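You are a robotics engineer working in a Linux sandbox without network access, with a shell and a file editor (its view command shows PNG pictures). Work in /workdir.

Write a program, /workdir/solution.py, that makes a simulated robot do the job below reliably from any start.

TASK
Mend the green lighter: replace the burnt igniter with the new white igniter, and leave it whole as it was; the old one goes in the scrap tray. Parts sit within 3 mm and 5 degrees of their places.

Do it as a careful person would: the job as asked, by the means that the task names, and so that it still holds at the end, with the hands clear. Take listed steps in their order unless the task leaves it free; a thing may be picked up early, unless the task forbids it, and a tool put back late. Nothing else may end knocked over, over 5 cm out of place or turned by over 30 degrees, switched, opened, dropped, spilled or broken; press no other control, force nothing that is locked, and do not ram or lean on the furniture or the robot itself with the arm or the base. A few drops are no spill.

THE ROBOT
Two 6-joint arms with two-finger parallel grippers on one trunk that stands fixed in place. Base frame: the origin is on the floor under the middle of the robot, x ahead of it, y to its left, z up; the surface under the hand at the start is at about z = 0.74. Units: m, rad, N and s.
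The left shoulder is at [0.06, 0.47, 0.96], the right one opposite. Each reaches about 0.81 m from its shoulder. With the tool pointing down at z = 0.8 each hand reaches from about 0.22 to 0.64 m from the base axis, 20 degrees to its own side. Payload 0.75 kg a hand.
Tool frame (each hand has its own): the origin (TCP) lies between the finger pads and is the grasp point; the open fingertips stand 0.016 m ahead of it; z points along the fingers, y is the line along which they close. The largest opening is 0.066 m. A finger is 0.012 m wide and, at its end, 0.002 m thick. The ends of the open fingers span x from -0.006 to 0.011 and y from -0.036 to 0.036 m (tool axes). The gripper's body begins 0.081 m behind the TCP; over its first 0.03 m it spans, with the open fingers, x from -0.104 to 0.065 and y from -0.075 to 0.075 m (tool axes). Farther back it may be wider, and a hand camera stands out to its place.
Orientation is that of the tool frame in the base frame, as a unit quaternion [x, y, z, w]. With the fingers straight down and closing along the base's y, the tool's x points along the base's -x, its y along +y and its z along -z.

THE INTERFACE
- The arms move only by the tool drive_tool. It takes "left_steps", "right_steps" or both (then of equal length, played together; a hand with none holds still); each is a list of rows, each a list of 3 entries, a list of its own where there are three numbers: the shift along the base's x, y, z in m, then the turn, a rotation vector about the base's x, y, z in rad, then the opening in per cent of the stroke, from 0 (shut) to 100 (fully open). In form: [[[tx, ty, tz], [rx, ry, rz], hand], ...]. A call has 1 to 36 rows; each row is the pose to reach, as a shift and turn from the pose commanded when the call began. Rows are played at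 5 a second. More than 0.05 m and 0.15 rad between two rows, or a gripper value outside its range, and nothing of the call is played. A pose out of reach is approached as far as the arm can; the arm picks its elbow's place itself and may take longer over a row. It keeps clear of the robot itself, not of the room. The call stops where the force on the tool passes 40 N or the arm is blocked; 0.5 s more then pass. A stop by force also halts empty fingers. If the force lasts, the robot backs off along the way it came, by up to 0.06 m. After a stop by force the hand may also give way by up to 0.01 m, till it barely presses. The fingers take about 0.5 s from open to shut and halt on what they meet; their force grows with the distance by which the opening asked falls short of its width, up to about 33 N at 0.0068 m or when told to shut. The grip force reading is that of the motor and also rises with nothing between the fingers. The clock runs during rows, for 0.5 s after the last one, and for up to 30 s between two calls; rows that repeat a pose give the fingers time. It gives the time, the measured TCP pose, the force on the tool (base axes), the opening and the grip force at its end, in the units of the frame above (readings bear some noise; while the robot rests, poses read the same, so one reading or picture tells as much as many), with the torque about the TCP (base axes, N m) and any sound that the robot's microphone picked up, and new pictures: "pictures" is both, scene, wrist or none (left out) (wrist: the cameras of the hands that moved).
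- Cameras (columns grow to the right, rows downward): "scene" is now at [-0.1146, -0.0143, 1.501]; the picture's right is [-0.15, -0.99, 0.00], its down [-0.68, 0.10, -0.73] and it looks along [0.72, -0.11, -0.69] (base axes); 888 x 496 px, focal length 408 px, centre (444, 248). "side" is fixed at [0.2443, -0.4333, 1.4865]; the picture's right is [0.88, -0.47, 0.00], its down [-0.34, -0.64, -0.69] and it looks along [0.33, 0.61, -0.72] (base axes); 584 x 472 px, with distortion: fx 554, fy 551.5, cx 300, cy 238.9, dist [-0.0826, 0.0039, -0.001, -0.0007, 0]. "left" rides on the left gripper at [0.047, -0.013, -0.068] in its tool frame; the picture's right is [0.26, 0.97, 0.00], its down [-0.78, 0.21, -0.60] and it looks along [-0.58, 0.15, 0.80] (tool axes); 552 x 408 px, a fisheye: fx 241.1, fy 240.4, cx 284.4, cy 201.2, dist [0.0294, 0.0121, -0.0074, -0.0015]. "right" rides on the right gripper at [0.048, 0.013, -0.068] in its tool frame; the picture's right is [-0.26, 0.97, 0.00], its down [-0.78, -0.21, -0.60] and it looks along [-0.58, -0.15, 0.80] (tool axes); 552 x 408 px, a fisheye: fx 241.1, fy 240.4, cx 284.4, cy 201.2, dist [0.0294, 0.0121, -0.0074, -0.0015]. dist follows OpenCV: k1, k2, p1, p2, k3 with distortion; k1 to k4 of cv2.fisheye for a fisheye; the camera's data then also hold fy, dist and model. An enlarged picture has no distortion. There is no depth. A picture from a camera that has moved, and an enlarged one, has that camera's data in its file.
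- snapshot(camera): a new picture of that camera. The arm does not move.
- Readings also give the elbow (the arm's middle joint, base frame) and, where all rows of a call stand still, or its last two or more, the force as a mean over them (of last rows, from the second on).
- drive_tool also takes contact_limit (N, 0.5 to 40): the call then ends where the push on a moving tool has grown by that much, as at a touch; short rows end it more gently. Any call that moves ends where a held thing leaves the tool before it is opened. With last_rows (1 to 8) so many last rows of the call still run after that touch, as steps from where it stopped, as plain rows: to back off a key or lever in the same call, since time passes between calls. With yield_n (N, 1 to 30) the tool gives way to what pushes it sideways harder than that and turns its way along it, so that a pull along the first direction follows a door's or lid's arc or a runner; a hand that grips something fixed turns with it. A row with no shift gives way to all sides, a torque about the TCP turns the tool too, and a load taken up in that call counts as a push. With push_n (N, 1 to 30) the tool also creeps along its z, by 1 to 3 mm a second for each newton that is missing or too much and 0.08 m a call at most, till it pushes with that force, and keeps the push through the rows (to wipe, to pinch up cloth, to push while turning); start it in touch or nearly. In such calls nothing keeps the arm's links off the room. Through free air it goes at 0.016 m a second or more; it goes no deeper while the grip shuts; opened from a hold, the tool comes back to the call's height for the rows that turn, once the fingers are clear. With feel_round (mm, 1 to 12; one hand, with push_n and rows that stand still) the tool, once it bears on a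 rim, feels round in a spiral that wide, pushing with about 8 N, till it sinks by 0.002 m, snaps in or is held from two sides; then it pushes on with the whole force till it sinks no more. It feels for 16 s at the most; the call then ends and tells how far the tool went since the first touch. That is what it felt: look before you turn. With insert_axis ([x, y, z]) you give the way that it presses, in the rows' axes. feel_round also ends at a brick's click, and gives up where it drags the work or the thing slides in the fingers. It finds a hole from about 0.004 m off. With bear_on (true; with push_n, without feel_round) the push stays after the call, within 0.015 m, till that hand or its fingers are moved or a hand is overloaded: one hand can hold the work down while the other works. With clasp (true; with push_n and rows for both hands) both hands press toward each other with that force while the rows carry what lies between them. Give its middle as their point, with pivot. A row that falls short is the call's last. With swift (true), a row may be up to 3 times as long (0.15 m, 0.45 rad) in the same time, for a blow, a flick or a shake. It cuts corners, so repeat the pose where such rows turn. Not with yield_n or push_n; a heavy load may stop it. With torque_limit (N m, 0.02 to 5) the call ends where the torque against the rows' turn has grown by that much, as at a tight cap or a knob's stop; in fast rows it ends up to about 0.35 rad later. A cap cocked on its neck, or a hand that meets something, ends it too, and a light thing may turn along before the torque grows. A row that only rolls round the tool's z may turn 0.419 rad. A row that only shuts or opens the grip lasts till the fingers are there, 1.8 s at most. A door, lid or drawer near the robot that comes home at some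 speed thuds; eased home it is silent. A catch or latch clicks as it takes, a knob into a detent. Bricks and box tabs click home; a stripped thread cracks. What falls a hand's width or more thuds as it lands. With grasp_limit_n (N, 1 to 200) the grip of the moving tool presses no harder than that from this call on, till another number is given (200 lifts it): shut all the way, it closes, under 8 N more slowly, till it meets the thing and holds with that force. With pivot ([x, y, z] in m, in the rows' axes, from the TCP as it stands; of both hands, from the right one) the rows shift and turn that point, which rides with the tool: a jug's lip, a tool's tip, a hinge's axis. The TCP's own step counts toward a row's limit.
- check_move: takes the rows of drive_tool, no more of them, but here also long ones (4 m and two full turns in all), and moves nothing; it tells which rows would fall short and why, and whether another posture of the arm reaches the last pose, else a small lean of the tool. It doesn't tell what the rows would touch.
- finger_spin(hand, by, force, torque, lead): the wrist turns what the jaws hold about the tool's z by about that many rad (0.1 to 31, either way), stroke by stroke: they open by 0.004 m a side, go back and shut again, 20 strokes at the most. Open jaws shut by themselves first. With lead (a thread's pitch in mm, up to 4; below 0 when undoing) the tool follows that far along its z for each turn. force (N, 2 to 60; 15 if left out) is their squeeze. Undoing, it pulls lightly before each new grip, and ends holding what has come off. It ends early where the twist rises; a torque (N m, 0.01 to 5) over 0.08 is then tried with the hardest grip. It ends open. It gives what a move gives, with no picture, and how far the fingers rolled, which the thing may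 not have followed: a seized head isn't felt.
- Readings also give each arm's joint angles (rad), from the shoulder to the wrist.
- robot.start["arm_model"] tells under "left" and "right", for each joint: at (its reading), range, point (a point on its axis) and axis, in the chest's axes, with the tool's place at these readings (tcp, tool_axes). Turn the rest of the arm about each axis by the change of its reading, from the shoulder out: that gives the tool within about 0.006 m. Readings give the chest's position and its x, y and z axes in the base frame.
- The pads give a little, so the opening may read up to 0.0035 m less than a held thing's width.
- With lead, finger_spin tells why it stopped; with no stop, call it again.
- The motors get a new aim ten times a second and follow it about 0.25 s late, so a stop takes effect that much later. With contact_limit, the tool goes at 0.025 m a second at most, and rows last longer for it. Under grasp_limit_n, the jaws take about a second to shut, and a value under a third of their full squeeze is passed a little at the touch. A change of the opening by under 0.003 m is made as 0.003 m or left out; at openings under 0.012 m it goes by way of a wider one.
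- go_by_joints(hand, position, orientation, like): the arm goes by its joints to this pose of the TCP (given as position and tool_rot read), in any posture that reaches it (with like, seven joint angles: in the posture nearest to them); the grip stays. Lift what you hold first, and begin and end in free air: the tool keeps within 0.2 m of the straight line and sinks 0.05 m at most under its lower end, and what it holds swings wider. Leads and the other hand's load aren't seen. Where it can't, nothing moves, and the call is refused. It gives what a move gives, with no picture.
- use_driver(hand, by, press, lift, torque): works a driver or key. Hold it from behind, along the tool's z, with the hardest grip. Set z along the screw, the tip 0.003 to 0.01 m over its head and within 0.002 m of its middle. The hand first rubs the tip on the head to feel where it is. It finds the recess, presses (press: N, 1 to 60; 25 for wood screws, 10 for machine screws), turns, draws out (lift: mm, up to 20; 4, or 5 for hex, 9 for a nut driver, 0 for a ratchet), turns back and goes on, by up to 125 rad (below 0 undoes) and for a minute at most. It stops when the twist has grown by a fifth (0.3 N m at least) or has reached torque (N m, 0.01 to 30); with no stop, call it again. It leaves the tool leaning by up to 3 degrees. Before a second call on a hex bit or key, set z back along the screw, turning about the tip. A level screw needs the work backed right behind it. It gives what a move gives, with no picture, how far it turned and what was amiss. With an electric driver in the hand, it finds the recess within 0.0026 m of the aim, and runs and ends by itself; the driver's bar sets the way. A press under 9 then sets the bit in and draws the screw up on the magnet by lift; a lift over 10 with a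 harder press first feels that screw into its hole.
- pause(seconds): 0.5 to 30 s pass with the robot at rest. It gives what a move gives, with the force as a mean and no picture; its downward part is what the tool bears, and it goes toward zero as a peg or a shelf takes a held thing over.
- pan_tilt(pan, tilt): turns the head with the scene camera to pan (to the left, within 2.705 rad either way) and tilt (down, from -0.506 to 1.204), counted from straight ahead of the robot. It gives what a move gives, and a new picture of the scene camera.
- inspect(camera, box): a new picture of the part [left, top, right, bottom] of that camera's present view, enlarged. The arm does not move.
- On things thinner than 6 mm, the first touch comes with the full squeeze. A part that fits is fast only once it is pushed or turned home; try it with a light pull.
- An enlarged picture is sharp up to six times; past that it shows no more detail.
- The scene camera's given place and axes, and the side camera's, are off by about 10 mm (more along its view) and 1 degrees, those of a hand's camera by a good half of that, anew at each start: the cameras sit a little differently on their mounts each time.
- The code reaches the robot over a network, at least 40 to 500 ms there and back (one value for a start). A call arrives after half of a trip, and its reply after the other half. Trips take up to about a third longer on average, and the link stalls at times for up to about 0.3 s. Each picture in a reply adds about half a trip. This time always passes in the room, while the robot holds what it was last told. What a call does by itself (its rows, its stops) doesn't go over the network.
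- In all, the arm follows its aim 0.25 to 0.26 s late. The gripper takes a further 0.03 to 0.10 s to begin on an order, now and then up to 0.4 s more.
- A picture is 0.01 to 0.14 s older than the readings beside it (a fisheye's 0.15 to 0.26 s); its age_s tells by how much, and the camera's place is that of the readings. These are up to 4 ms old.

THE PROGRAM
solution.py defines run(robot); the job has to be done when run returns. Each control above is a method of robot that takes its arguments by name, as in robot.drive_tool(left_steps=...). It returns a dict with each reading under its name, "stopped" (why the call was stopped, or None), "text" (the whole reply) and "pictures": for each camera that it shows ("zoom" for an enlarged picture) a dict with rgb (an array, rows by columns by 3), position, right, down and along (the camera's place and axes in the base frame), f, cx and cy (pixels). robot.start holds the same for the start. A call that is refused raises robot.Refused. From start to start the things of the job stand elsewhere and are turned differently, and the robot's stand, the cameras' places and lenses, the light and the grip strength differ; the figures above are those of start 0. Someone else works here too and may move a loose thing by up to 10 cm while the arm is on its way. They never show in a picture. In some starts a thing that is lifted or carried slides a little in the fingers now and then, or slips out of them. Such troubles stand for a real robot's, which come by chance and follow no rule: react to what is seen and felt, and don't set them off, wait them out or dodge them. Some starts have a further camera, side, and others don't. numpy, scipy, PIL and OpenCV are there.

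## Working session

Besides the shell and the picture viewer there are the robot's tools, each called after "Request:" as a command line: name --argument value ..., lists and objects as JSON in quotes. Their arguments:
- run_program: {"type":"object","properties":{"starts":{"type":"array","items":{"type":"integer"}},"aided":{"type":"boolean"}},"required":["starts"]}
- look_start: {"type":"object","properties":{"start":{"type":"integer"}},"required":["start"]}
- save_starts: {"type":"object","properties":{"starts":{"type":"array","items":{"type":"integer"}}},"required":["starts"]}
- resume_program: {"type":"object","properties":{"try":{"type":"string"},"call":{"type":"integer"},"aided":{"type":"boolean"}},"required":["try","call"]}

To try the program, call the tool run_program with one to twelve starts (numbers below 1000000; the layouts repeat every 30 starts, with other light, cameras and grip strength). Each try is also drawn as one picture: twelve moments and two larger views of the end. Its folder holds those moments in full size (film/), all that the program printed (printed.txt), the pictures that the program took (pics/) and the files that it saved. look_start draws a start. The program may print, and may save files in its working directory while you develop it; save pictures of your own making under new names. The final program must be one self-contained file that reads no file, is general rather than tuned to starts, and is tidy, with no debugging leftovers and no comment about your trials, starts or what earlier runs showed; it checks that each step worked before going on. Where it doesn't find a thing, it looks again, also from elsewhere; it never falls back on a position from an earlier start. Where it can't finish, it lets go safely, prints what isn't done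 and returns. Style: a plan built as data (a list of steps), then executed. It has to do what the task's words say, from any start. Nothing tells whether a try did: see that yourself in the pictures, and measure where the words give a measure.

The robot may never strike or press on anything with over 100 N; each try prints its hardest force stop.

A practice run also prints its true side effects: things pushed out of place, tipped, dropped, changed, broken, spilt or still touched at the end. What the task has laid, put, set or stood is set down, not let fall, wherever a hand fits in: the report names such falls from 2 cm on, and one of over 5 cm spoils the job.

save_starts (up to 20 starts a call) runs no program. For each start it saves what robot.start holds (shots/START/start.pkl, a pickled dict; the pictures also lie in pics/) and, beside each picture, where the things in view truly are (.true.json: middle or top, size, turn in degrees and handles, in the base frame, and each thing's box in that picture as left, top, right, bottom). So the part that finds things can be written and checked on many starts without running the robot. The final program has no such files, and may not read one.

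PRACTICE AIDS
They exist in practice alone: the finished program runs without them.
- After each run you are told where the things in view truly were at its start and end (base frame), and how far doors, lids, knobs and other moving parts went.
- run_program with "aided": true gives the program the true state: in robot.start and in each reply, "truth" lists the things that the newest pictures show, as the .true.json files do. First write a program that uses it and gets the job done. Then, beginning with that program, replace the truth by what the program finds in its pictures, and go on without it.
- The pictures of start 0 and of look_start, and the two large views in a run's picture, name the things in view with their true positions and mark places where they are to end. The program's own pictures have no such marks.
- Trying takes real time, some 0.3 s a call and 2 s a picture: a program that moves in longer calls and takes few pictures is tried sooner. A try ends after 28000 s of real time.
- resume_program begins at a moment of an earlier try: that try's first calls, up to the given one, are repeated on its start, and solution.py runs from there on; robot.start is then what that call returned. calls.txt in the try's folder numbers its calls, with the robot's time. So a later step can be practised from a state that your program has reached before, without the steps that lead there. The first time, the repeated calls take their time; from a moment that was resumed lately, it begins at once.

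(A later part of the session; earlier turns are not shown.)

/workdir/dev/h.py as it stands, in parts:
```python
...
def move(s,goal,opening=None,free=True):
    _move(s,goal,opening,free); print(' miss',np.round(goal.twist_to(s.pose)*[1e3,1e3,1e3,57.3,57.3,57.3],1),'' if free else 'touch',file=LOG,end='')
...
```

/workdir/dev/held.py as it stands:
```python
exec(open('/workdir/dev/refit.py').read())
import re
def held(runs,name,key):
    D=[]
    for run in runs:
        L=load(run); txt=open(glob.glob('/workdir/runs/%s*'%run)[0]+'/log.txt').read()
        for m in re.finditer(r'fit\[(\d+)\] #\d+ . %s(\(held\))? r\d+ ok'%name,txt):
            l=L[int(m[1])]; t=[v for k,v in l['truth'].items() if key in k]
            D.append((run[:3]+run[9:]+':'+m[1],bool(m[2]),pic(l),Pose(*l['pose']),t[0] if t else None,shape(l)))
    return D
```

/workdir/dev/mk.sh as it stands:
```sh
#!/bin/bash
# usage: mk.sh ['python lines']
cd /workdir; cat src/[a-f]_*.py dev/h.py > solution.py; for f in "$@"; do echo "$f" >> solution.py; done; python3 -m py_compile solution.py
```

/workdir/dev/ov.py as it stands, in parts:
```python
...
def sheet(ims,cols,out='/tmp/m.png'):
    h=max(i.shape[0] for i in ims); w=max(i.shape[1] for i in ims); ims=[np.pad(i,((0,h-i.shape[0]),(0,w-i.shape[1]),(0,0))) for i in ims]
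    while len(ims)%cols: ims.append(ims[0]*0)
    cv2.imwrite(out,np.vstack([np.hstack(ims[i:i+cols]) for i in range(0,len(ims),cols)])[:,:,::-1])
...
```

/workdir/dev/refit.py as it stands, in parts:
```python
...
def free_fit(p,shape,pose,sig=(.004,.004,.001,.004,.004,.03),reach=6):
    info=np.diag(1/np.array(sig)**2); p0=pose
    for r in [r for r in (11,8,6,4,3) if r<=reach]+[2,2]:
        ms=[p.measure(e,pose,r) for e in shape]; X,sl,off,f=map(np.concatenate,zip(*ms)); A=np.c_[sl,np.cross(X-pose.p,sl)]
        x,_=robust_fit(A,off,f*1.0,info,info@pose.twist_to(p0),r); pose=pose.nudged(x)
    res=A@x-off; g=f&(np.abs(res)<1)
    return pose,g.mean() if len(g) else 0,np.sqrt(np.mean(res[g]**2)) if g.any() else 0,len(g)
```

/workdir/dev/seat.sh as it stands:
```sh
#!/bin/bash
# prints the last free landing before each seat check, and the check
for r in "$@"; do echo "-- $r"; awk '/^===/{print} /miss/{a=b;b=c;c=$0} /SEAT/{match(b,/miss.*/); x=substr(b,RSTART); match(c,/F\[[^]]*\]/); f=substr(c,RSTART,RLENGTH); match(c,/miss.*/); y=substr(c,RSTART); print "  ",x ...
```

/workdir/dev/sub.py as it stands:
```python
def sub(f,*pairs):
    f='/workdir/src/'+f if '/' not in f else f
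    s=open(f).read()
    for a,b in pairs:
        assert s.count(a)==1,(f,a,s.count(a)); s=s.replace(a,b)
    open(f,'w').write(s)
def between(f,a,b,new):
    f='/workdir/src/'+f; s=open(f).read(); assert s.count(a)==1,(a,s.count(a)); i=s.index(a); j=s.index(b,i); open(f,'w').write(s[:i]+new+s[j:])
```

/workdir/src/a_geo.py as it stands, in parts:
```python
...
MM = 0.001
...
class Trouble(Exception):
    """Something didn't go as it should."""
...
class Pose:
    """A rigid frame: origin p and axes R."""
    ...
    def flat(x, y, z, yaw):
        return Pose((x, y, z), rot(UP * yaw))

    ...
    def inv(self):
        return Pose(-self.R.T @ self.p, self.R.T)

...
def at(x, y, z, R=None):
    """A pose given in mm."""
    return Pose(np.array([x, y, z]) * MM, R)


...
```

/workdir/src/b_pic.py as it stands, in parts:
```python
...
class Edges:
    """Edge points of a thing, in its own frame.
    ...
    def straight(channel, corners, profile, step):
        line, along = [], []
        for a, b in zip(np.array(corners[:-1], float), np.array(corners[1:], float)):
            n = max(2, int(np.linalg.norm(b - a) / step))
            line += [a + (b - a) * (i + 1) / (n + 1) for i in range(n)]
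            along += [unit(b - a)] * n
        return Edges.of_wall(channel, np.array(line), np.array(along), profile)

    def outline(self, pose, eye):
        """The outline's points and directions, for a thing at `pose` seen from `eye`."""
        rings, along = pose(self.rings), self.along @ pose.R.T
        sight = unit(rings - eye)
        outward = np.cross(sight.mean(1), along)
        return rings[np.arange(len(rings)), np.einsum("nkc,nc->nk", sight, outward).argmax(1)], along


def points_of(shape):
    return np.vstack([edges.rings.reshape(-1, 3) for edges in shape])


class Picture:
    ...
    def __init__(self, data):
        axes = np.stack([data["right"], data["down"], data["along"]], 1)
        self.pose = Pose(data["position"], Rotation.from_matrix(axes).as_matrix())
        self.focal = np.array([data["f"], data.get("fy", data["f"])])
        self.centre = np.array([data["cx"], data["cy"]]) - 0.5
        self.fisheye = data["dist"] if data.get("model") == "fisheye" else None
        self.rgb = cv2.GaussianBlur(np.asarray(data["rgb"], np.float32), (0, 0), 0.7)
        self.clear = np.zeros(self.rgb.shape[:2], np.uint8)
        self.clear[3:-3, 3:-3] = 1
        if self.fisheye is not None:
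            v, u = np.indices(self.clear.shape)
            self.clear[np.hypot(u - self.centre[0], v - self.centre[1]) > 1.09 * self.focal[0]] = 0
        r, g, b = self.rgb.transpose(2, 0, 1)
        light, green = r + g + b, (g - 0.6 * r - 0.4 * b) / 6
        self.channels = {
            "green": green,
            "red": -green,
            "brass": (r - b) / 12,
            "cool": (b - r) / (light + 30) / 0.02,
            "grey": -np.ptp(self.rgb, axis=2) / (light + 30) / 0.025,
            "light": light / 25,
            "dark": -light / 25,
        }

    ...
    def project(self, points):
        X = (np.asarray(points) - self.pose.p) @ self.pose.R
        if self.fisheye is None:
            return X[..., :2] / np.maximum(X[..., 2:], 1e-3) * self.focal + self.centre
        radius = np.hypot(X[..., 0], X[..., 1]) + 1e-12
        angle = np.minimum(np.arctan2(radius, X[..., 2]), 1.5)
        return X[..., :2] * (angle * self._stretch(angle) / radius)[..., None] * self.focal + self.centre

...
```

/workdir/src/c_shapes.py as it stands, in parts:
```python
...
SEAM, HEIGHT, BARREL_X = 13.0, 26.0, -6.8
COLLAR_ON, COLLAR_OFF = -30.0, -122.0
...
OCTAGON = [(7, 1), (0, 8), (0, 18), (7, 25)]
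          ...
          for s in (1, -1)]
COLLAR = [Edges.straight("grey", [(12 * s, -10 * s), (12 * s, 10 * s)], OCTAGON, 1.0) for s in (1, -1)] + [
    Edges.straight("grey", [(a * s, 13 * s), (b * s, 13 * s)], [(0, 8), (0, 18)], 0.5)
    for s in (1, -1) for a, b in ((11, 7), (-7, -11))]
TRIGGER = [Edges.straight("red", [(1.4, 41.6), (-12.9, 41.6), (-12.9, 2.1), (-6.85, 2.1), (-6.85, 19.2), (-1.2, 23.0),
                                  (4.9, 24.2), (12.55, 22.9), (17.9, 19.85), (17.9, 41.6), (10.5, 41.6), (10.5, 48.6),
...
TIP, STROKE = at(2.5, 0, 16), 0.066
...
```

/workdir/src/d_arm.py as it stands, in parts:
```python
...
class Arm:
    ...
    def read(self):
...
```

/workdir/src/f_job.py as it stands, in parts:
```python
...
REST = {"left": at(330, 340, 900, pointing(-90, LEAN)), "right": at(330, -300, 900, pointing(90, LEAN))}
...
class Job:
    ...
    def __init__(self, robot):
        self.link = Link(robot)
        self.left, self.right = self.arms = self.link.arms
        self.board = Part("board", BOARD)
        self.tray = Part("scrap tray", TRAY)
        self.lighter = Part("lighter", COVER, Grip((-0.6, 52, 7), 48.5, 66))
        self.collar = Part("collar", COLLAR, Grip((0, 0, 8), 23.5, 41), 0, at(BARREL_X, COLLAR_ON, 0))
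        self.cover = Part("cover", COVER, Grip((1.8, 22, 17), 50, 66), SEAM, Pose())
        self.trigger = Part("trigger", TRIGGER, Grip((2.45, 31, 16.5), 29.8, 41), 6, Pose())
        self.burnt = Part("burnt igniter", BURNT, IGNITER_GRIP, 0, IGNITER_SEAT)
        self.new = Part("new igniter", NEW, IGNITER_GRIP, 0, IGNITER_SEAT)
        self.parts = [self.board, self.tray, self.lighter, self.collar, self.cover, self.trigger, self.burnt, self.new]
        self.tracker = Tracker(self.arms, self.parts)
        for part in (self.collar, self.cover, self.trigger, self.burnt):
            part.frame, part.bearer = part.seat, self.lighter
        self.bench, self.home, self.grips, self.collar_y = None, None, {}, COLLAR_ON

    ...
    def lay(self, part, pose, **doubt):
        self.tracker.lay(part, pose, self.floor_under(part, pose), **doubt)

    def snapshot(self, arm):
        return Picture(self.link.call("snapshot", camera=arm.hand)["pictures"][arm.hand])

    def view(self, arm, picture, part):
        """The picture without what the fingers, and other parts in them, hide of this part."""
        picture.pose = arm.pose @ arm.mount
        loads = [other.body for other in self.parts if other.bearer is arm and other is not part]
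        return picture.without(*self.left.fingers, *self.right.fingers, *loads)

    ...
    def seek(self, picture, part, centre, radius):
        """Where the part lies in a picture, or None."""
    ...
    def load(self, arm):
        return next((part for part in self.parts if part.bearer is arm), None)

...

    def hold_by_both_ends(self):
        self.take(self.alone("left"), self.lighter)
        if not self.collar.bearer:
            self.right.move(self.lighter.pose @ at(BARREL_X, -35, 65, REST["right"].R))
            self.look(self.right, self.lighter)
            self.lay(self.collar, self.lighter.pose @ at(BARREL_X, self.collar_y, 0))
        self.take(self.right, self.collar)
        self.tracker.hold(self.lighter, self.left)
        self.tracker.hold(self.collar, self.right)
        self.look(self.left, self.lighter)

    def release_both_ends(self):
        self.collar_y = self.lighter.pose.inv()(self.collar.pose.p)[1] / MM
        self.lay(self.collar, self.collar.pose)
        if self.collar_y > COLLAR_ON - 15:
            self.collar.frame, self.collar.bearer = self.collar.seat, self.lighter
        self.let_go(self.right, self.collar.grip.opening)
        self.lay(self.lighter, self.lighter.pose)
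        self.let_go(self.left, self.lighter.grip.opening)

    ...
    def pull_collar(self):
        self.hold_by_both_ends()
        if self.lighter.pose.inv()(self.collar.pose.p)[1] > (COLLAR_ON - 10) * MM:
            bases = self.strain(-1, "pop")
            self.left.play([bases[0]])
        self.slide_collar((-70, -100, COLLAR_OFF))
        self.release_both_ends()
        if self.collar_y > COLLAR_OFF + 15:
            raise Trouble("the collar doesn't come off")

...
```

View /tmp/m.png

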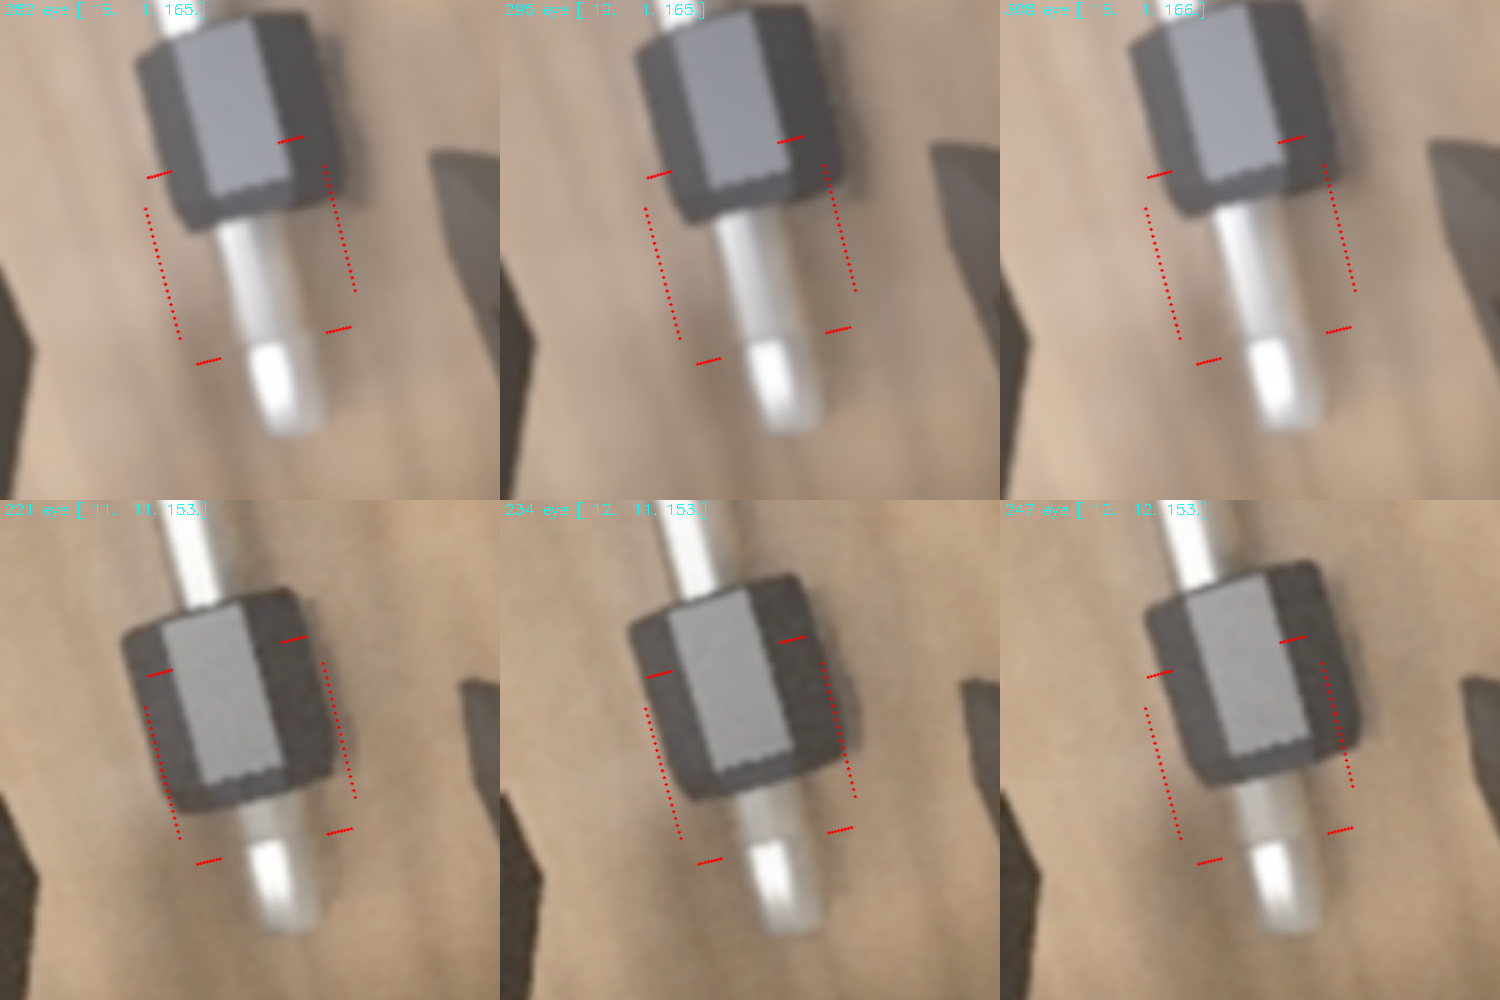

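```bash
cd /workdir && cat > /tmp/a.py <<'E'
exec(open('dev/sub.py').read())
between('c_shapes.py','COLLAR = [','TRIGGER =','''COLLAR = [Edges.straight("dark", [(12 * s, y) for y in (-8, 12)[::s]], OCTAGON, 1.0) for s in (1, -1)] + [
    Edges.straight("dark", [(x * s, 13 * s) for x in xs], [(0, 7), (0, top)], 0.4)
    for s, wide, top in ((1, 11, 21), (-1, 9.5, 19)) for xs in ((wide, 5.5), (-5.5, -wide))]
''')
sub('b_pic.py',('''            "grey": -np.ptp(self.rgb, axis=2) / (light + 30) / 0.025,\n''',''))
sub('f_job.py',('''            self.lay(self.collar, self.lighter.pose @ at(BARREL_X, self.collar_y, 0))
''','''            self.right.move(self.lighter.pose @ at(BARREL_X, -145, 75, REST["right"].R), STROKE)
            picture = self.view(self.right, self.snapshot(self.right), self.collar)
            pose = self.seek(picture, self.collar, self.lighter.pose(np.array([BARREL_X, -95, 0]) * MM), 0.05)
            if not pose:
                raise Trouble("the collar can't be made out")
            self.lay(self.collar, self.lighter.pose @ at(BARREL_X, self.collar_y(pose), 0))
'''),
('''    def hold_by_both_ends(self):''','''    def collar_y(self, pose=None):
        """How far along the lighter the collar sits, in mm."""
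        return self.lighter.pose.inv()((pose or self.collar.pose).p)[1] / MM

    def hold_by_both_ends(self):'''),
('''        self.collar_y = self.lighter.pose.inv()(self.collar.pose.p)[1] / MM
''',''),
('if self.collar_y > COLLAR_ON - 15:','if self.collar_y() > COLLAR_ON - 15:'),
('if self.lighter.pose.inv()(self.collar.pose.p)[1] > (COLLAR_ON - 10) * MM:','if self.collar_y() > COLLAR_ON - 10:'),
('if self.collar_y > COLLAR_OFF + 15:','if self.collar_y() > COLLAR_OFF + 15:'),
('self.bench, self.home, self.grips, self.collar_y = None, None, {}, COLLAR_ON','self.bench, self.home, self.grips = None, None, {}'))
E
python3 /tmp/a.py; cat > /tmp/a.py <<'E'
exec(open('dev/held.py').read())
ims=[]
for run,ii in (('043_start0',(282,295,308)),('043_start1',(221,234,247))):
    L=load(run)
    for i in ii:
        l=L[i]; p=pic(l); P0=Pose(*l['pose'])
        sc,P=p.seek(COLLAR,P0.p+[0,0.02,0],0.05); P=Pose.flat(*P.p,P0.yaw)
        P,g,rms,n=free_fit(p,COLLAR,P,(.004,.004,.0003,.002,.002,.03),11); print(sc,g,rms,n,P.p,P.yaw)
        uv=p.project(P(points_of(COLLAR))); c=(uv.min(0)+uv.max(0))/2; r=np.ptp(uv,axis=0).max()*0.7; s=150/r
        M=np.array([[s,0,150-s*c[0]],[0,s,150-s*c[1]]]); im=cv2.warpAffine(255*(p.rgb/255)**0.6,M,(300,300),flags=cv2.INTER_CUBIC).clip(0,255).astype(np.uint8)
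        for e in COLLAR:
            X,_=e.outline(P,p.pose.p)
            for u in p.project(X): cv2.circle(im,tuple(np.round((M@np.r_[u,1])*8).astype(int).tolist()),8,(255,0,0),-1,cv2.LINE_AA,3)
        ims.append(im)
sheet(ims,3)
E
python3 /tmp/a.py; bash dev/mk.sh 'ATTEMPTS=3'
```

```text
0.8837743 0.8255813953488372 0.34970771374118764 86 [ 0.3562 -0.1606  0.7399] -0.06447707647039827
0.8568597 0.8372093023255814 0.46373926052632547 86 [ 0.3555 -0.161   0.7399] -0.07183157274714966
0.87192833 0.8372093023255814 0.38977911040496377 86 [ 0.3543 -0.1606  0.7399] -0.09017821287079483
0.89089787 1.0 0.2955633234285324 86 [ 0.3564 -0.1621  0.74  ] -0.043277416604297965
0.89452845 0.9883720930232558 0.31832245334885423 86 [ 0.3566 -0.1619  0.74  ] -0.04885829211377776
0.9160405 0.9883720930232558 0.2969798095601543 86 [ 0.3566 -0.1621  0.74  ] -0.06697720147629094
```

View /tmp/m.png

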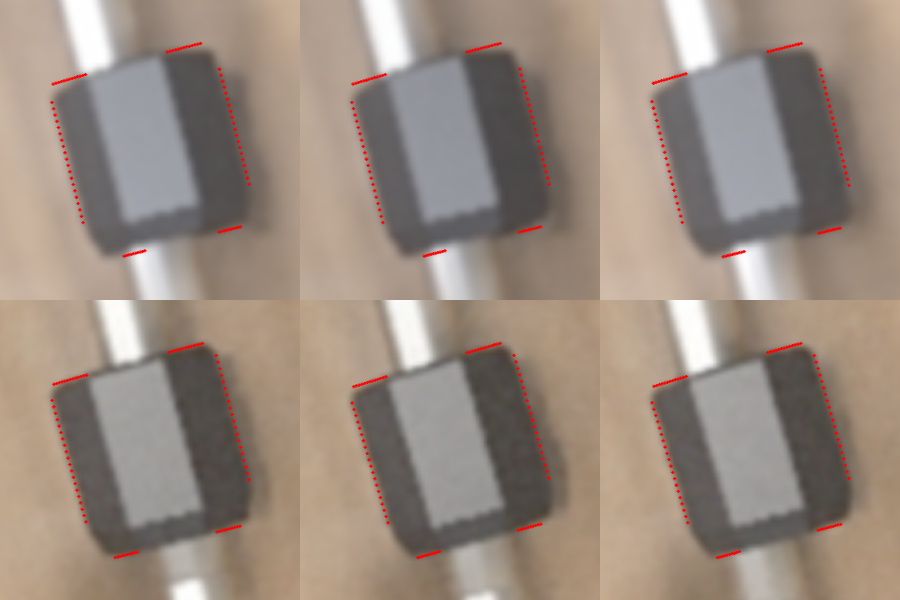

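Request:
run_program --starts '[0,1]' --aided true

```text
start 0: the program ran to its end; ended at 407 s after 353 calls; force stops 0; side effects: none; picture: runs/044_start0/film.png
truly, at the start (base frame, m): white igniter middle [0.485, 0.285, 0.757], turned -90.0 degrees; red trigger middle [0.574, 0.172, 0.764], turned -90.0 degrees; green case cover middle [0.572, 0.202, 0.771], turned -90.0 degrees; nose collar middle [0.565, 0.116, 0.764], turned 88.0 degrees; scrap tray top [0.485, -0.135, 0.755], turned -90.0 degrees; scrap tray middle [0.485, -0.135, 0.762], turned -90.0 degrees; green lighter middle [0.572, 0.146, 0.76], turned -90.0 degrees; gas lighter board middle [0.555, 0.12, 0.745], turned -90.0 degrees
truly, at the end (base frame, m): white igniter middle [0.58, 0.211, 0.766], turned -91.0 degrees; red trigger middle [0.575, 0.173, 0.764], turned -90.0 degrees; green case cover middle [0.573, 0.203, 0.771], turned -90.0 degrees; nose collar middle [0.565, 0.117, 0.764], turned 179.0 degrees; burnt igniter middle [0.49, -0.129, 0.761], turned -89.0 degrees; scrap tray top [0.485, -0.135, 0.755], turned -90.0 degrees; scrap tray middle [0.485, -0.135, 0.762], turned -90.0 degrees; green lighter middle [0.573, 0.147, 0.76], turned -91.0 degrees; gas lighter board middle [0.555, 0.12, 0.745], turned -90.0 degrees
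MENDED
0@0 1@12 2@36 3@75 4@106 5@118 6@144 7@168 8@197 9@234 10@280 11@327 12@352 cpu 27

start 1: the program ran to its end; ended at 558 s after 398 calls; force stops 0; side effects: none; picture: runs/044_start1/film.png
truly, at the start (base frame, m): white igniter middle [0.485, 0.284, 0.757], turned -90.0 degrees; green case cover middle [0.572, 0.202, 0.771], turned -90.0 degrees; nose collar middle [0.565, 0.116, 0.764], turned 88.0 degrees; scrap tray top [0.485, -0.135, 0.755], turned -90.0 degrees; scrap tray middle [0.485, -0.135, 0.762], turned -90.0 degrees; green lighter middle [0.572, 0.146, 0.76], turned -90.0 degrees; gas lighter board middle [0.555, 0.12, 0.745], turned -90.0 degrees
truly, at the end (base frame, m): white igniter middle [0.581, 0.209, 0.766], turned -91.0 degrees; red trigger middle [0.576, 0.17, 0.764], turned -91.0 degrees; green case cover middle [0.574, 0.201, 0.771], turned -90.0 degrees; nose collar middle [0.566, 0.115, 0.764], turned 178.0 degrees; burnt igniter middle [0.491, -0.131, 0.761], turned -90.0 degrees; scrap tray top [0.485, -0.135, 0.755], turned -90.0 degrees; scrap tray middle [0.485, -0.135, 0.762], turned -90.0 degrees; green lighter middle [0.574, 0.145, 0.76], turned -91.0 degrees; gas lighter board middle [0.555, 0.12, 0.745], turned -90.0 degrees
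TROUBLE 9 call 278 the cover isn't where it should be
MENDED
0@0 1@12 2@41 3@82 4@113 5@124 6@153 7@185 8@218 9@260 10@323 11@372 12@397 cpu 28
```

```bash
cd /workdir && cp -r src old/src_044 && bash dev/seat.sh 044_start0 044_start1; sed -n '/=== 9/,$p' runs/044_start0/log.txt | grep -v 'board r' | cut -c1-190 | head -150
```

```text
-- 044_start0
=== 7 fit the new igniter (call 168)
   miss [-0.1 0.8 -0.2 0.2 -0.3 -0.2]  | F[-7 8 5] miss [0.0 -0.0 1.0 0.0 -0.1 0.1] touch |    SEAT [-0.2 0.0 -0.1] [-0.2 0.1 -0.2][0.6 -0.1 0.0]
   off [0.1 -0.2 -0.0][-0.0 -0.0 0.0]
=== 8 fit the trigger (call 197)
   miss [0.4 0.3 0.6 0.0 -0.2 0.0]  | F[1 1 7] miss [0.5 0.2 2.3 0.1 -0.2 -0.0] touch |    SEAT [0.5 0.7 1.0] [0.6 0.5 1.3][-0.5 -0.3 -0.0]
   off [0.3 0.6 0.1][0.0 0.0 -0.2]
=== 9 close the cover (call 234)
   miss [-0.1 -0.3 0.1 -0.3 0.1 0.1]  | F[-6 10 6] miss [-0.0 -0.4 3.2 -0.0 0.2 0.2] touch |    SEAT [-0.2 -0.3 1.7] [-0.1 -0.3 1.8][-0.1 0.2 0.2]
=== 10 push the collar home (call 280)
-- 044_start1
=== 7 fit the new igniter (call 185)
   miss [0.0 0.5 -0.5 0.3 -0.3 0.3]  | F[-7 6 6] miss [-0.1 0.4 1.4 0.0 -0.1 0.2] touch |    SEAT [-0.1 -0.4 0.1] [-0.0 -0.2 0.1][1.0 -0.1 -0.0]
   off [0.0 0.2 0.0][-0.0 0.0 -0.6]
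=== 8 fit the trigger (call 218)
   miss [0.1 0.2 -0.2 -0.1 0.0 -0.2]  | F[2 1 6] miss [-0.0 0.4 1.6 0.3 0.1 -0.1] touch |    SEAT [0.2 0.8 0.9] [0.1 0.8 0.9][0.1 0.1 -0.0]
   off [0.3 0.6 0.2][0.0 0.0 0.5]
=== 9 close the cover (call 260)
!!! TROUBLE the cover isn't where it should be
=== 9 close the cover (call 285)
   miss [-0.3 0.3 -0.3 0.1 -0.1 0.1]  | F[-6 8 5] miss [0.4 -0.1 2.3 -0.0 -0.0 0.5] touch |    SEAT [0.1 -0.1 1.0] [0.7 -0.0 0.9][0.2 -0.1 0.5]
=== 10 push the collar home (call 323)
=== 9 close the cover (call 234)
  #235 t281 R n14 tip[336.5 -294.8 913.5] F[8 4 -2] w40.7  e[-13 5 9 36 -7 -56] miss [6.5 5.2 13.5 1.4 -2.3 -0.3] 
  #236 t283 L n6 tip[364.1 254.2 830.5] F[-8 4 2] w65.7  e[-7 21 -15 35 -6 -36] miss [-6.2 3.4 -9.4 1.1 1.3 -0.1] 
    seek cover 0.98 [371.7 151.5 727.0][0.0 0.0 1.3]
    fit[124] #237 L cover r4 ok 0.99 n183 chi1 d[-1.8 0.1 0.1 0.0 -0.0 -1.3] tipd[0.1 0.0 -0.1] [370.1 151.7 727.0][0.0 -0.0 -0.1]
  #238 t286 L n5 tip[372.5 175.2 791.3] F[-7 6 3] w65.7  e[-8 14 -8 56 -7 -56] miss [0.6 1.5 -2.7 0.7 0.2 0.1] 
    fit[125] #239 L cover r4 ok 0.99 n183 chi0 d[0.5 -0.3 -0.1 -0.0 -0.0 -0.0] tipd[-0.1 -0.0 0.1] [370.5 151.4 727.0][0.0 -0.0 -0.1]
  #240 t287 L n2 tip[371.6 172.2 771.0] F[2 -2 4] w65.7  e[-9 18 1 49 -5 -58] miss [-0.4 -1.0 1.0 -0.2 -0.0 0.2] 
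    fit[127] #241 L cover r4 ok 0.99 n183 chi0 d[-0.5 0.0 0.0 0.0 0.0 0.0] tipd[0.1 0.0 -0.0] [369.7 151.3 727.0][-0.0 -0.0 -0.1]
  #242 t288 L n2 tip[372.5 175.0 756.0] F[2 -1 3] w65.7  e[-9 15 -2 41 -3 -45] miss [0.5 1.6 -1.0 -0.1 -0.1 0.0] 
  #243 t289 L n2 tip[371.7 174.1 748.3] F[-4 4 4] w65.7  e[-8 21 -15 56 4 -64] miss [-0.2 0.8 0.4 0.4 -0.3 0.2] 
  #244 t290 L n2 tip[370.2 174.3 743.3] F[-6 4 4] w65.7  e[-15 20 -16 63 5 -71] miss [-1.7 0.9 -0.7 0.4 0.1 -0.0] 
    fit[129] #245 L cover r4 ok 0.99 n183 chi0 d[0.1 0.4 0.1 0.0 -0.0 -0.0] tipd[-0.0 -0.0 -0.1] [370.2 151.7 727.0][0.0 -0.0 -0.1]
  #246 t291 L n2 tip[375.2 173.0 759.6] F[-2 0 -5] w65.7  e[-12 -19 -14 49 9 -56] miss [3.1 -0.7 2.6 -0.2 -0.7 0.2] 
  #247 t292 L n2 tip[372.6 173.2 747.5] F[-3 3 4] w65.7  e[-8 18 -12 54 4 -64] miss [0.4 -0.5 -0.5 0.0 -0.1 0.1] 
  #248 t293 L n2 tip[371.4 173.4 743.2] F[-5 3 4] w65.7  e[-15 17 -12 59 1 -66] miss [-0.7 -0.3 -0.8 0.2 0.1 -0.2] 
    fit[131] #249 L cover r4 ok 0.99 n183 chi0 d[-0.0 -0.2 -0.0 0.0 0.0 0.0] tipd[-0.0 -0.0 0.0] [370.3 151.5 727.0][0.0 -0.0 -0.1]
  #250 t295 L n5 tip[373.5 173.5 743.4] F[-4 0 3] w49.8  e[-12 17 -11 52 6 -65]
    fit[133] #251 L cover(held) r4 ok 0.99 n165 chi2 d[1.5 0.1 -0.1 0.1 0.4 0.3] tipd[0.0 0.0 0.0] [371.8 151.6 726.9][0.1 0.4 0.2]
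  #252 t297 L n2 tip[375.9 173.2 750.3] F[3 -2 -7] w49.8  e[-11 -16 -11 56 9 -68] miss [2.6 -0.3 3.0 -0.1 -0.4 0.4] touch
  #253 t298 L n2 tip[374.3 172.8 757.9] F[8 -4 -7] w49.8  e[-8 -16 -3 47 8 -55] miss [0.9 -0.8 2.6 -0.3 -0.4 0.1] touch
  #254 t299 L n3 tip[373.4 172.1 791.4] F[-1 0 -6] w49.8  e[-9 -18 -10 54 -3 -58] miss [0.1 -1.4 2.9 -0.2 -0.1 -0.4] 
  #255 t301 L n8 tip[421.2 6.9 779.0] F[-10 10 2] w49.8  e[-6 9 -20 33 1 -30] miss [-4.5 1.8 -9.4 0.1 1.0 -0.8] 
    fit[135] #256 L cover(held) r4 ok 0.93 n155 chi0 d[0.0 0.0 0.0 -0.0 -0.1 -0.0] tipd[0.0 0.0 0.0] [417.7 -14.8 762.7][0.0 0.9 -4.4]
    fit[136] #256 L lighter r4 ok 0.99 n91 chi1 d[0.1 -1.2 0.1 -0.1 -0.2 -0.5] tipd[-0.1 0.7 -0.3] [359.1 -38.1 740.0][-0.0 -0.0 -4.0]
  #257 t303 L n4 tip[363.3 -17.4 789.4] F[9 -11 -5] w49.8  e[-3 -38 8 34 -17 -28] miss [1.4 -0.8 1.0 0.1 0.2 -0.3] 
  #258 t304 L n2 tip[361.2 -16.1 777.4] F[2 -3 4] w49.8  e[-6 10 -3 42 -8 -44] miss [-0.7 0.6 1.0 0.1 -0.1 0.4] 
    fit[138] #259 L cover(held) r4 ok 0.99 n164 chi0 d[0.0 0.0 0.1 -0.0 -0.1 0.0] tipd[0.0 0.0 0.0] [358.3 -37.8 761.0][0.0 -0.2 -3.4]
  #260 t305 L n2 tip[361.2 -15.6 766.3] F[-8 9 3] w49.8  e[-11 8 -14 45 -11 -47] miss [-0.8 0.9 -1.0 0.3 0.1 0.1] 
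  #261 t306 L n2 tip[362.1 -17.9 771.4] F[-2 1 -6] w49.8  e[-12 -41 -4 46 -12 -49] miss [0.2 -1.4 -0.9 0.0 0.1 -0.0] 
  #262 t307 L n2 tip[363.0 -17.1 768.5] F[1 -3 4] w49.8  e[-11 7 6 45 -12 -47] miss [1.1 -0.6 1.1 -0.1 -0.1 0.1] 
  #263 t308 L n2 tip[362.1 -15.3 771.6] F[5 -6 -6] w49.8  e[-10 -37 4 44 -12 -40] miss [0.1 1.1 -0.8 0.2 0.0 -0.1] 
  #264 t309 L n2 tip[361.8 -16.8 767.5] F[1 -1 2] w49.8  e[-5 7 1 38 -9 -40] miss [-0.1 -0.3 0.1 -0.3 0.1 0.1] 
  #265 t310 L n2 tip[361.9 -16.9 758.1] F[-6 10 6] w49.8  e[-5 11 -7 45 -21 -51] miss [-0.0 -0.4 3.2 -0.0 0.2 0.2] touch
    fit[140] #266 L cover(held) r4 ok 0.99 n164 chi0 d[0.0 0.0 0.1 -0.1 -0.0 -0.0] tipd[0.0 0.0 0.0] [358.9 -38.5 741.8][-0.1 0.1 -3.6]
   SEAT [-0.2 -0.3 1.7] [-0.1 -0.3 1.8][-0.1 0.2 0.2]
   TRUTH white ign [374 25 755] y-94 t1 | red trigg [368 -12 754] y-91 t1 | green cas [367 18 761] y-93 t1 | nose coll [351 -151 752] y2 t90 | scrap tra [485 -135 762] y-90 t0 | green lig [3
  #267 t313 L n5 tip[362.3 -17.3 758.2] F[2 -4 0] w65.7  e[-5 11 -7 45 -17 -51]
  #268 t314 L n2 tip[361.7 -17.2 769.8] F[0 0 -5] w65.7  e[-7 -37 -6 45 -10 -45] miss [-0.6 0.1 -0.4 0.2 -0.0 0.1] touch
  #269 t315 L n2 tip[362.4 -18.1 793.8] F[-1 0 -6] w65.7  e[-10 -37 -7 35 -10 -31] miss [0.1 -0.8 0.8 -0.2 -0.0 -0.3] 
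  #270 t317 L n6 tip[357.3 21.3 789.5] F[-8 13 1] w16.2  e[-5 5 -13 19 -9 -14] miss [-3.6 -0.5 -1.5 -0.3 0.9 -0.7] 
    fit[142] #271 L lighter r4 ok 1.00 n115 chi2 d[-0.3 -0.2 2.0 -0.1 -0.1 0.2] tipd[0.2 0.4 -1.9] [358.6 -37.9 740.0][-0.0 -0.0 -3.6]
  #272 t318 L n2 tip[361.2 22.1 773.7] F[2 -2 3] w16.2  e[-6 -1 12 20 -25 -8] miss [-0.5 0.0 -0.3 0.4 0.3 -0.4] 
  #273 t319 L n2 tip[361.5 22.0 768.4] F[1 -3 3] w16.2  e[-11 0 9 20 -21 -15] miss [-0.2 -0.1 -0.6 0.1 0.0 0.2] 
  #274 t320 L n2 tip[361.6 22.1 766.5] F[2 -3 3] w16.2  e[-11 3 6 20 -19 -22] miss [-0.1 0.0 0.5 -0.0 -0.0 0.2] touch
  #275 t321 L n2 tip[361.3 22.7 765.4] F[-3 4 10] w16.2  e[-10 12 10 17 -19 -20]
  #276 t322 L n2 tip[361.2 23.1 764.3] F[2 -4 13] w16.0 heard: snap e[-9 20 10 17 -15 -20]
  #277 t323 L n2 tip[361.0 23.6 764.5] F[0 -1 6] w16.4  e[-9 2 1 18 -18 -20]
  #278 t325 L n5 tip[361.1 23.6 764.5] F[-1 -1 7] w16.4  e[-9 2 1 18 -18 -20]
  #279 t326 L n2 tip[361.9 23.6 775.9] F[1 -1 -6] w16.2  e[-9 -48 4 20 -24 -20] miss [0.7 -0.1 -0.6 0.3 0.0 -0.0] touch
  #280 t327 L n2 tip[360.4 25.4 789.9] F[-1 0 -6] w16.2  e[-8 -49 5 23 -23 -20] miss [-0.7 1.8 -3.1 0.6 0.4 0.0] 
   TRUTH white ign [373 27 755] y-94 t0 | red trigg [367 -11 753] y-91 t0 | green cas [367 19 760] y-93 t0 | nose coll [351 -151 752] y2 t90 | scrap tra [485 -135 762] y-90 t0 | green lig [3
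=== 10 push the collar home (call 280)
  #281 t328 L n5 tip[368.2 61.2 860.1] F[8 -8 -2] w65.7  e[-11 -32 12 46 -18 -50] miss [4.2 -0.1 7.1 -0.1 -0.9 1.1] 
    seek lighter 0.97 [359.7 -36.0 740.0][0.0 0.0 -3.8]
    fit[145] #282 L lighter r4 ok 0.99 n183 chi1 d[-0.7 0.4 -1.3 0.1 -0.0 0.2] tipd[-0.1 -0.4 1.1] [358.8 -36.2 740.0][-0.0 0.0 -3.6]
  #283 t331 L n5 tip[360.5 16.5 794.2] F[-7 8 2] w65.7  e[-6 10 -13 40 -6 -42] miss [-0.9 0.8 -2.7 -0.1 -0.1 0.0] 
    fit[146] #284 L lighter r4 ok 0.99 n183 chi1 d[0.6 -0.7 -0.4 0.0 0.0 -0.0] tipd[-0.1 -0.0 0.4] [359.4 -37.0 740.0][-0.0 0.0 -3.6]
  #285 t332 L n2 tip[360.3 15.9 772.2] F[-5 7 3] w65.7  e[-6 10 -11 45 -13 -50] miss [-1.2 1.0 -0.7 0.3 0.3 0.1] 
    fit[148] #286 L lighter r4 ok 0.99 n183 chi0 d[-0.1 0.1 0.1 0.0 0.0 0.1] tipd[-0.0 0.0 -0.1] [358.7 -36.9 740.0][-0.0 0.0 -3.5]
  #287 t333 L n2 tip[362.9 14.9 760.6] F[-3 5 3] w65.7  e[-12 11 -9 53 -8 -53] miss [1.4 -0.2 0.7 0.1 -0.5 -0.1] 
  #288 t334 L n2 tip[363.3 14.5 752.2] F[-3 3 4] w65.7  e[-12 12 -10 55 -4 -55] miss [1.8 -0.6 1.2 -0.1 -0.5 0.1] 
  #289 t335 L n2 tip[362.4 15.0 746.9] F[-3 4 4] w65.7  e[-9 10 -9 40 -8 -39] miss [1.0 -0.1 -0.0 -0.3 0.1 -0.0] 
    fit[150] #290 L lighter r4 ok 0.99 n180 chi1 d[0.1 0.1 -0.5 0.0 0.0 0.0] tipd[0.0 -0.1 0.5] [359.0 -36.9 740.0][-0.0 0.0 -3.5]
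  #291 t337 L n5 tip[363.0 15.3 747.2] F[-7 8 3] w48.9  e[-8 9 -7 47 -10 -50]
  #292 t340 R n12 tip[345.3 -81.3 789.4] F[-6 -7 3] w40.7  e[-6 27 -17 70 -14 -70] miss [-4.7 -9.9 -15.6 -2.5 0.9 0.2] 
    fit[152] #293 R lighter r4 ok 1.00 n56 chi1 d[0.8 0.7 -0.4 0.1 0.1 -0.9] tipd[-0.4 -0.4 0.4] [359.2 -36.4 739.9][-0.0 0.0 -4.2]
  #294 t342 R n6 tip[345.6 -177.4 822.0] F[6 6 -5] w65.7  e[-19 -2 3 91 -4 -106] miss [3.8 3.1 7.1 0.3 -1.1 -0.5] 
    seek collar 0.84 [343.9 -151.4 740.0][-0.0 -0.0 -180.0]
  #296 t344 R n3 tip[342.7 -154.2 792.5] F[-5 -4 3] w40.7  e[-8 32 -17 80 -3 -86] miss [-1.3 -2.9 -5.5 -0.3 0.5 -0.3] 
    fit[154] #297 R collar r4 ok 0.97 n83 chi2 d[0.6 -0.0 -1.1 -0.0 -0.0 5.1] tipd[0.0 0.2 1.1] [344.6 -151.2 740.0][-0.0 0.0 0.7]
  #298 t345 R n2 tip[344.5 -151.9 773.1] F[-6 -5 3] w40.7  e[-11 33 -24 57 3 -69] miss [0.0 -1.5 -0.9 0.4 -0.1 -0.2] 
    fit[156] #299 R collar r4 ok 0.98 n84 chi0 d[-0.0 0.3 -0.3 -0.0 -0.0 0.8] tipd[0.0 0.0 0.3] [344.5 -150.0 740.0][-0.0 0.0 1.5]
  #300 t346 R n2 tip[345.2 -151.3 760.5] F[-6 -6 3] w40.7  e[-4 34 -22 69 6 -74] miss [1.0 -1.3 -0.5 -0.3 -0.3 0.1] 
  #301 t347 R n2 tip[344.8 -149.7 752.3] F[-1 -3 4] w40.7  e[-6 34 -20 66 6 -72] miss [0.5 0.3 0.3 0.0 -0.2 0.1] 
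  #302 t348 R n2 tip[345.7 -150.3 748.3] F[-3 -2 3] w40.7  e[-13 36 -20 72 12 -81] miss [1.4 -0.3 0.4 -0.1 -0.4 -0.2] 
    fit[158] #303 R collar r4 ok 0.87 n75 chi1 d[-0.1 -0.1 -0.6 -0.0 0.0 -0.3] tipd[-0.0 0.1 0.6] [344.1 -150.0 739.9][-0.0 0.0 1.2]
  #304 t350 R n5 tip[345.2 -150.7 748.6] F[-5 -3 5] w23.5  e[-9 35 -20 66 7 -72]
    fit[160] #305 L lighter(held) r4 ok 0.99 n161 chi2 d[1.0 -1.3 0.1 -0.1 0.4 0.1] tipd[0.0 0.0 0.0] [360.4 -37.1 740.0][-0.1 0.5 -4.3]
  #306 t352 R n3 tip[347.8 -119.2 748.8] F[-6 -7 6] w23.5  e[-5 35 -23 84 1 -92] miss [-1.3 -2.0 -0.7 -0.5 0.4 -0.2] 
  #307 t353 R n3 tip[351.1 -92.8 748.6] F[-6 -8 4] w23.5  e[-6 33 -21 92 5 -99] miss [0.2 -0.6 -0.9 -0.2 -0.0 0.0] 
  #308 t354 R n2 tip[350.7 -85.3 748.6] F[-4 -7 6] w23.5  e[-4 31 -20 83 0 -89] miss [-0.9 -0.1 -0.9 0.0 0.3 0.2] touch
  #309 t355 R n2 tip[350.3 -79.9 748.9] F[-7 -9 6] w23.5  e[-7 34 -23 93 -4 -96] miss [-1.7 -0.5 -0.6 -0.2 0.2 0.4] touch
  #310 t356 R n2 tip[352.5 -77.8 748.7] F[-7 -14 10] w23.5  e[1 35 -29 85 1 -81] miss [-0.3 -3.6 -1.2 -0.2 0.2 0.3] touch
  #311 t357 R n2 tip[354.4 -68.9 748.8] F[-5 -8 5] w23.5  e[-3 32 -22 78 -2 -85] miss [-1.3 -0.2 -0.8 0.1 0.5 0.1] touch
  #312 t358 L n2 tip[367.8 16.9 747.3] F[3 5 2] w48.9  e[8 3 -6 50 -10 -54]
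  #313 t359 R n2 tip[353.2 -66.8 749.0] F[-4 -10 6] w23.5  e[-1 27 -24 82 -2 -85]
  #314 t360 L n2 tip[366.3 16.0 747.4] F[2 8 5] w48.9  e[11 1 -10 53 -10 -58]
  #315 t361 R n2 tip[353.4 -66.7 748.9] F[-6 -12 6] w23.5  e[3 25 -27 91 -2 -89]
  #316 t362 L n2 tip[366.4 15.9 747.6] F[-5 16 2] w48.9  e[18 -1 -13 56 -12 -62]
  #317 t363 R n2 tip[353.3 -66.5 749.0] F[-7 -17 5] w23.5  e[7 22 -30 96 -4 -92]
  #318 t364 L n2 tip[366.6 15.9 747.7] F[0 16 3] w48.9  e[24 -3 -14 61 -13 -61]
  #319 t365 R n2 tip[353.0 -65.6 749.3] F[-7 -19 5] w23.5 heard: snap e[12 19 -32 94 -7 -96]
  #320 t366 L n2 tip[366.7 15.9 747.3] F[4 0 11] w48.7  e[-3 6 -1 47 -8 -50]
  #321 t367 R n2 tip[353.7 -65.4 749.0] F[2 0 9] w23.5  e[-10 27 -11 87 -6 -87]
  #322 t369 R n5 tip[354.5 -65.5 748.5] F[1 2 3] w41.6  e[-10 27 -14 84 3 -87]
  #323 t370 R n2 tip[353.5 -64.7 759.7] F[2 3 -7] w41.6  e[-9 -14 -14 74 2 -78] miss [-1.0 0.8 -0.8 0.3 0.2 0.4] touch
  #324 t371 R n3 tip[352.3 -63.0 792.6] F[-1 0 -6] w41.6  e[-7 -15 -18 70 -1 -74] miss [-2.2 2.5 -0.4 0.4 0.4 0.7] 
  #325 t374 L n5 tip[367.1 16.0 747.1] F[0 2 -1] w65.7  e[-4 6 -1 51 -6 -56]
  #326 t375 L n2 tip[366.0 16.1 759.4] F[7 -8 -6] w65.7  e[-5 -30 -2 39 -2 -40] miss [-1.1 0.1 0.3 -0.1 0.0 0.1] touch
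  #327 t376 L n3 tip[367.4 16.3 793.0] F[-1 1 -6] w65.7  e[-10 -34 -8 39 -9 -35] miss [0.3 0.4 0.0 -0.0 0.1 -0.2] 
   TRUTH white ign [379 27 755] y-93 t0 | red trigg [373 -11 753] y-94 t0 | green cas [372 19 760] y-93 t0 | nose coll [360 -66 753] y176 t90 | scrap tra [485 -135 762] y-90 t0 | green lig [
=== 11 put the lighter back (call 327)
  #328 t379 R n12 tip[334.0 -291.6 912.8] F[9 4 -3] w41.6  e[-14 6 7 32 -6 -51] miss [4.0 8.4 12.8 2.4 -1.7 0.6] 
  #329 t380 L n4 tip[368.5 61.3 856.8] F[8 -8 -3] w65.7  e[-11 -29 8 37 -9 -32] miss [0.5 -1.5 3.8 -0.4 -0.2 -0.2] 
    seek lighter 0.98 [363.8 -36.4 740.0][0.0 0.0 -3.8]
    fit[163] #330 L lighter r4 ok 1.00 n184 chi0 d[-0.3 -0.3 0.3 -0.0 0.0 -0.3] tipd[0.0 0.1 -0.3] [363.5 -36.5 740.0][0.0 -0.0 -4.1]
  #331 t383 L n5 tip[365.4 16.7 792.4] F[-6 9 3] w65.7  e[-7 9 -13 42 -5 -46] miss [-1.2 1.3 -4.6 0.4 0.3 0.5] 
    fit[164] #332 L lighter r4 ok 0.99 n183 chi1 d[0.7 -0.8 -0.2 -0.0 0.0 0.0] tipd[-0.1 0.1 0.2] [364.1 -37.2 740.0][0.0 0.0 -4.1]
  #333 t384 L n2 tip[367.8 14.1 774.3] F[-2 2 3] w65.7  e[-11 11 -11 37 -4 -37] miss [1.1 -0.6 1.3 -0.3 -0.2 -0.2] 
    fit[166] #334 L lighter r4 ok 0.99 n183 chi1 d[-0.5 0.3 -0.3 0.0 0.0 -0.0] tipd[0.1 -0.1 0.3] [363.2 -37.0 740.0][-0.0 0.0 -4.1]
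  #335 t385 L n2 tip[365.9 17.0 758.8] F[0 0 3] w65.7  e[-5 11 -2 41 -7 -38] miss [-0.8 2.0 -1.2 0.3 0.1 -0.1] 
  #336 t386 L n2 tip[365.5 15.5 750.0] F[-6 6 3] w65.7  e[-5 8 -9 40 -15 -42] miss [-1.1 0.6 -1.0 0.3 0.5 -0.0] 
  #337 t387 L n2 tip[366.4 15.3 746.8] F[3 -2 3] w65.7  e[-5 10 1 38 -8 -38] miss [-0.2 0.4 -0.2 -0.0 0.1 0.0] 
    fit[168] #338 L lighter r4 ok 0.99 n183 chi0 d[-0.1 0.1 0.2 -0.0 0.0 0.0] tipd[-0.0 0.0 -0.2] [363.4 -36.9 740.0][-0.0 0.0 -4.1]
  #339 t389 L n5 tip[366.8 14.9 746.3] F[5 -4 9] w48.9  e[-6 10 -2 33 -2 -42]
    fit[170] #340 L lighter(held) r4 ok 0.99 n161 chi0 d[-0.3 -0.8 0.0 -0.0 0.2 -0.2] tipd[0.0 0.0 0.0] [363.3 -37.6 740.0][-0.1 0.2 -4.3]
  #341 t390 L n2 tip[367.0 15.7 748.2] F[6 -6 -7] w48.7  e[-6 -37 -2 43 -4 -40] miss [0.3 0.8 -2.0 0.3 -0.1 0.0] touch
  #342 t391 L n2 tip[366.1 17.0 754.9] F[5 -6 -7] w48.7  e[-5 -38 0 43 -7 -39] miss [-0.6 2.1 -3.4 0.5 0.1 -0.1] touch
  #343 t393 L n3 tip[367.2 15.9 789.2] F[-1 1 -7] w48.7  e[-5 -38 -10 43 -7 -39] miss [0.5 0.9 -2.1 0.4 -0.1 -0.0] 
  #344 t396 L n12 tip[568.7 198.2 790.1] F[-14 5 0] w48.7  e[-8 10 -23 28 3 -17] miss [-0.6 0.3 -1.2 -0.5 -0.3 -0.6] 
    fit[172] #345 L lighter(held) r4 ok 0.94 n152 chi4 d[0.0 0.0 0.2 -0.3 -0.4 -0.1] tipd[0.0 0.0 0.0] [568.1 145.5 784.5][-0.8 -0.7 -1.4]
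  #346 t397 L n2 tip[568.8 196.5 772.6] F[-9 4 2] w48.7  e[-3 15 -30 20 7 -13] miss [-0.4 -1.4 1.2 -0.4 -0.1 0.3] 
  #347 t398 L n2 tip[568.4 197.9 761.1] F[-13 4 3] w48.7  e[-9 10 -24 25 0 -27] miss [-0.9 0.0 -1.2 0.1 0.4 0.3] 
  #348 t399 L n2 tip[569.8 198.0 757.2] F[-12 4 4] w48.7  e[-6 11 -21 23 -3 -19] miss [0.6 0.1 1.4 -0.2 0.1 -0.0] touch
  #349 t402 L n5 tip[570.2 198.3 757.2] F[-2 0 0] w65.7  e[-6 11 -20 26 -4 -19]
  #350 t403 L n2 tip[570.2 198.2 769.0] F[5 -2 -5] w65.7  e[-6 -34 -18 24 3 -18] miss [0.0 -0.1 -0.2 0.0 0.1 -0.0] touch
  #351 t404 L n2 tip[571.4 197.3 794.6] F[-2 0 -5] w65.7  e[-6 -36 -13 23 -3 -16] miss [1.2 -1.0 1.6 -0.2 -0.0 -0.2] 
    fit[174] #352 L lighter r4 ok 0.99 n183 chi0 d[-0.2 -0.4 0.0 0.0 -0.0 -0.4] tipd[0.0 0.1 -0.0] [569.6 145.1 751.0][0.0 0.0 -1.1]
   TRUTH white ign [580 211 766] y-91 t0 | red trigg [575 173 764] y-90 t0 | green cas [573 203 771] y-90 t0 | nose coll [565 117 764] y179 t90 | scrap tra [485 -135 762] y-90 t0 | green lig
=== 12 take the hands clear (call 352)
  #353 t407 L n13 tip[335.4 337.1 911.8] F[8 -2 -2] w65.7  e[-16 -9 10 26 -2 -34] miss [5.4 -2.9 11.8 -0.3 -1.9 0.0] 
   TRUTH white ign [580 211 766] y-91 t0 | red trigg [575 173 764] y-90 t0 | green cas [573 203 771] y-90 t0 | nose coll [565 117 764] y179 t90 | scrap tra [485 -135 762] y-90 t0 | green lig
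```

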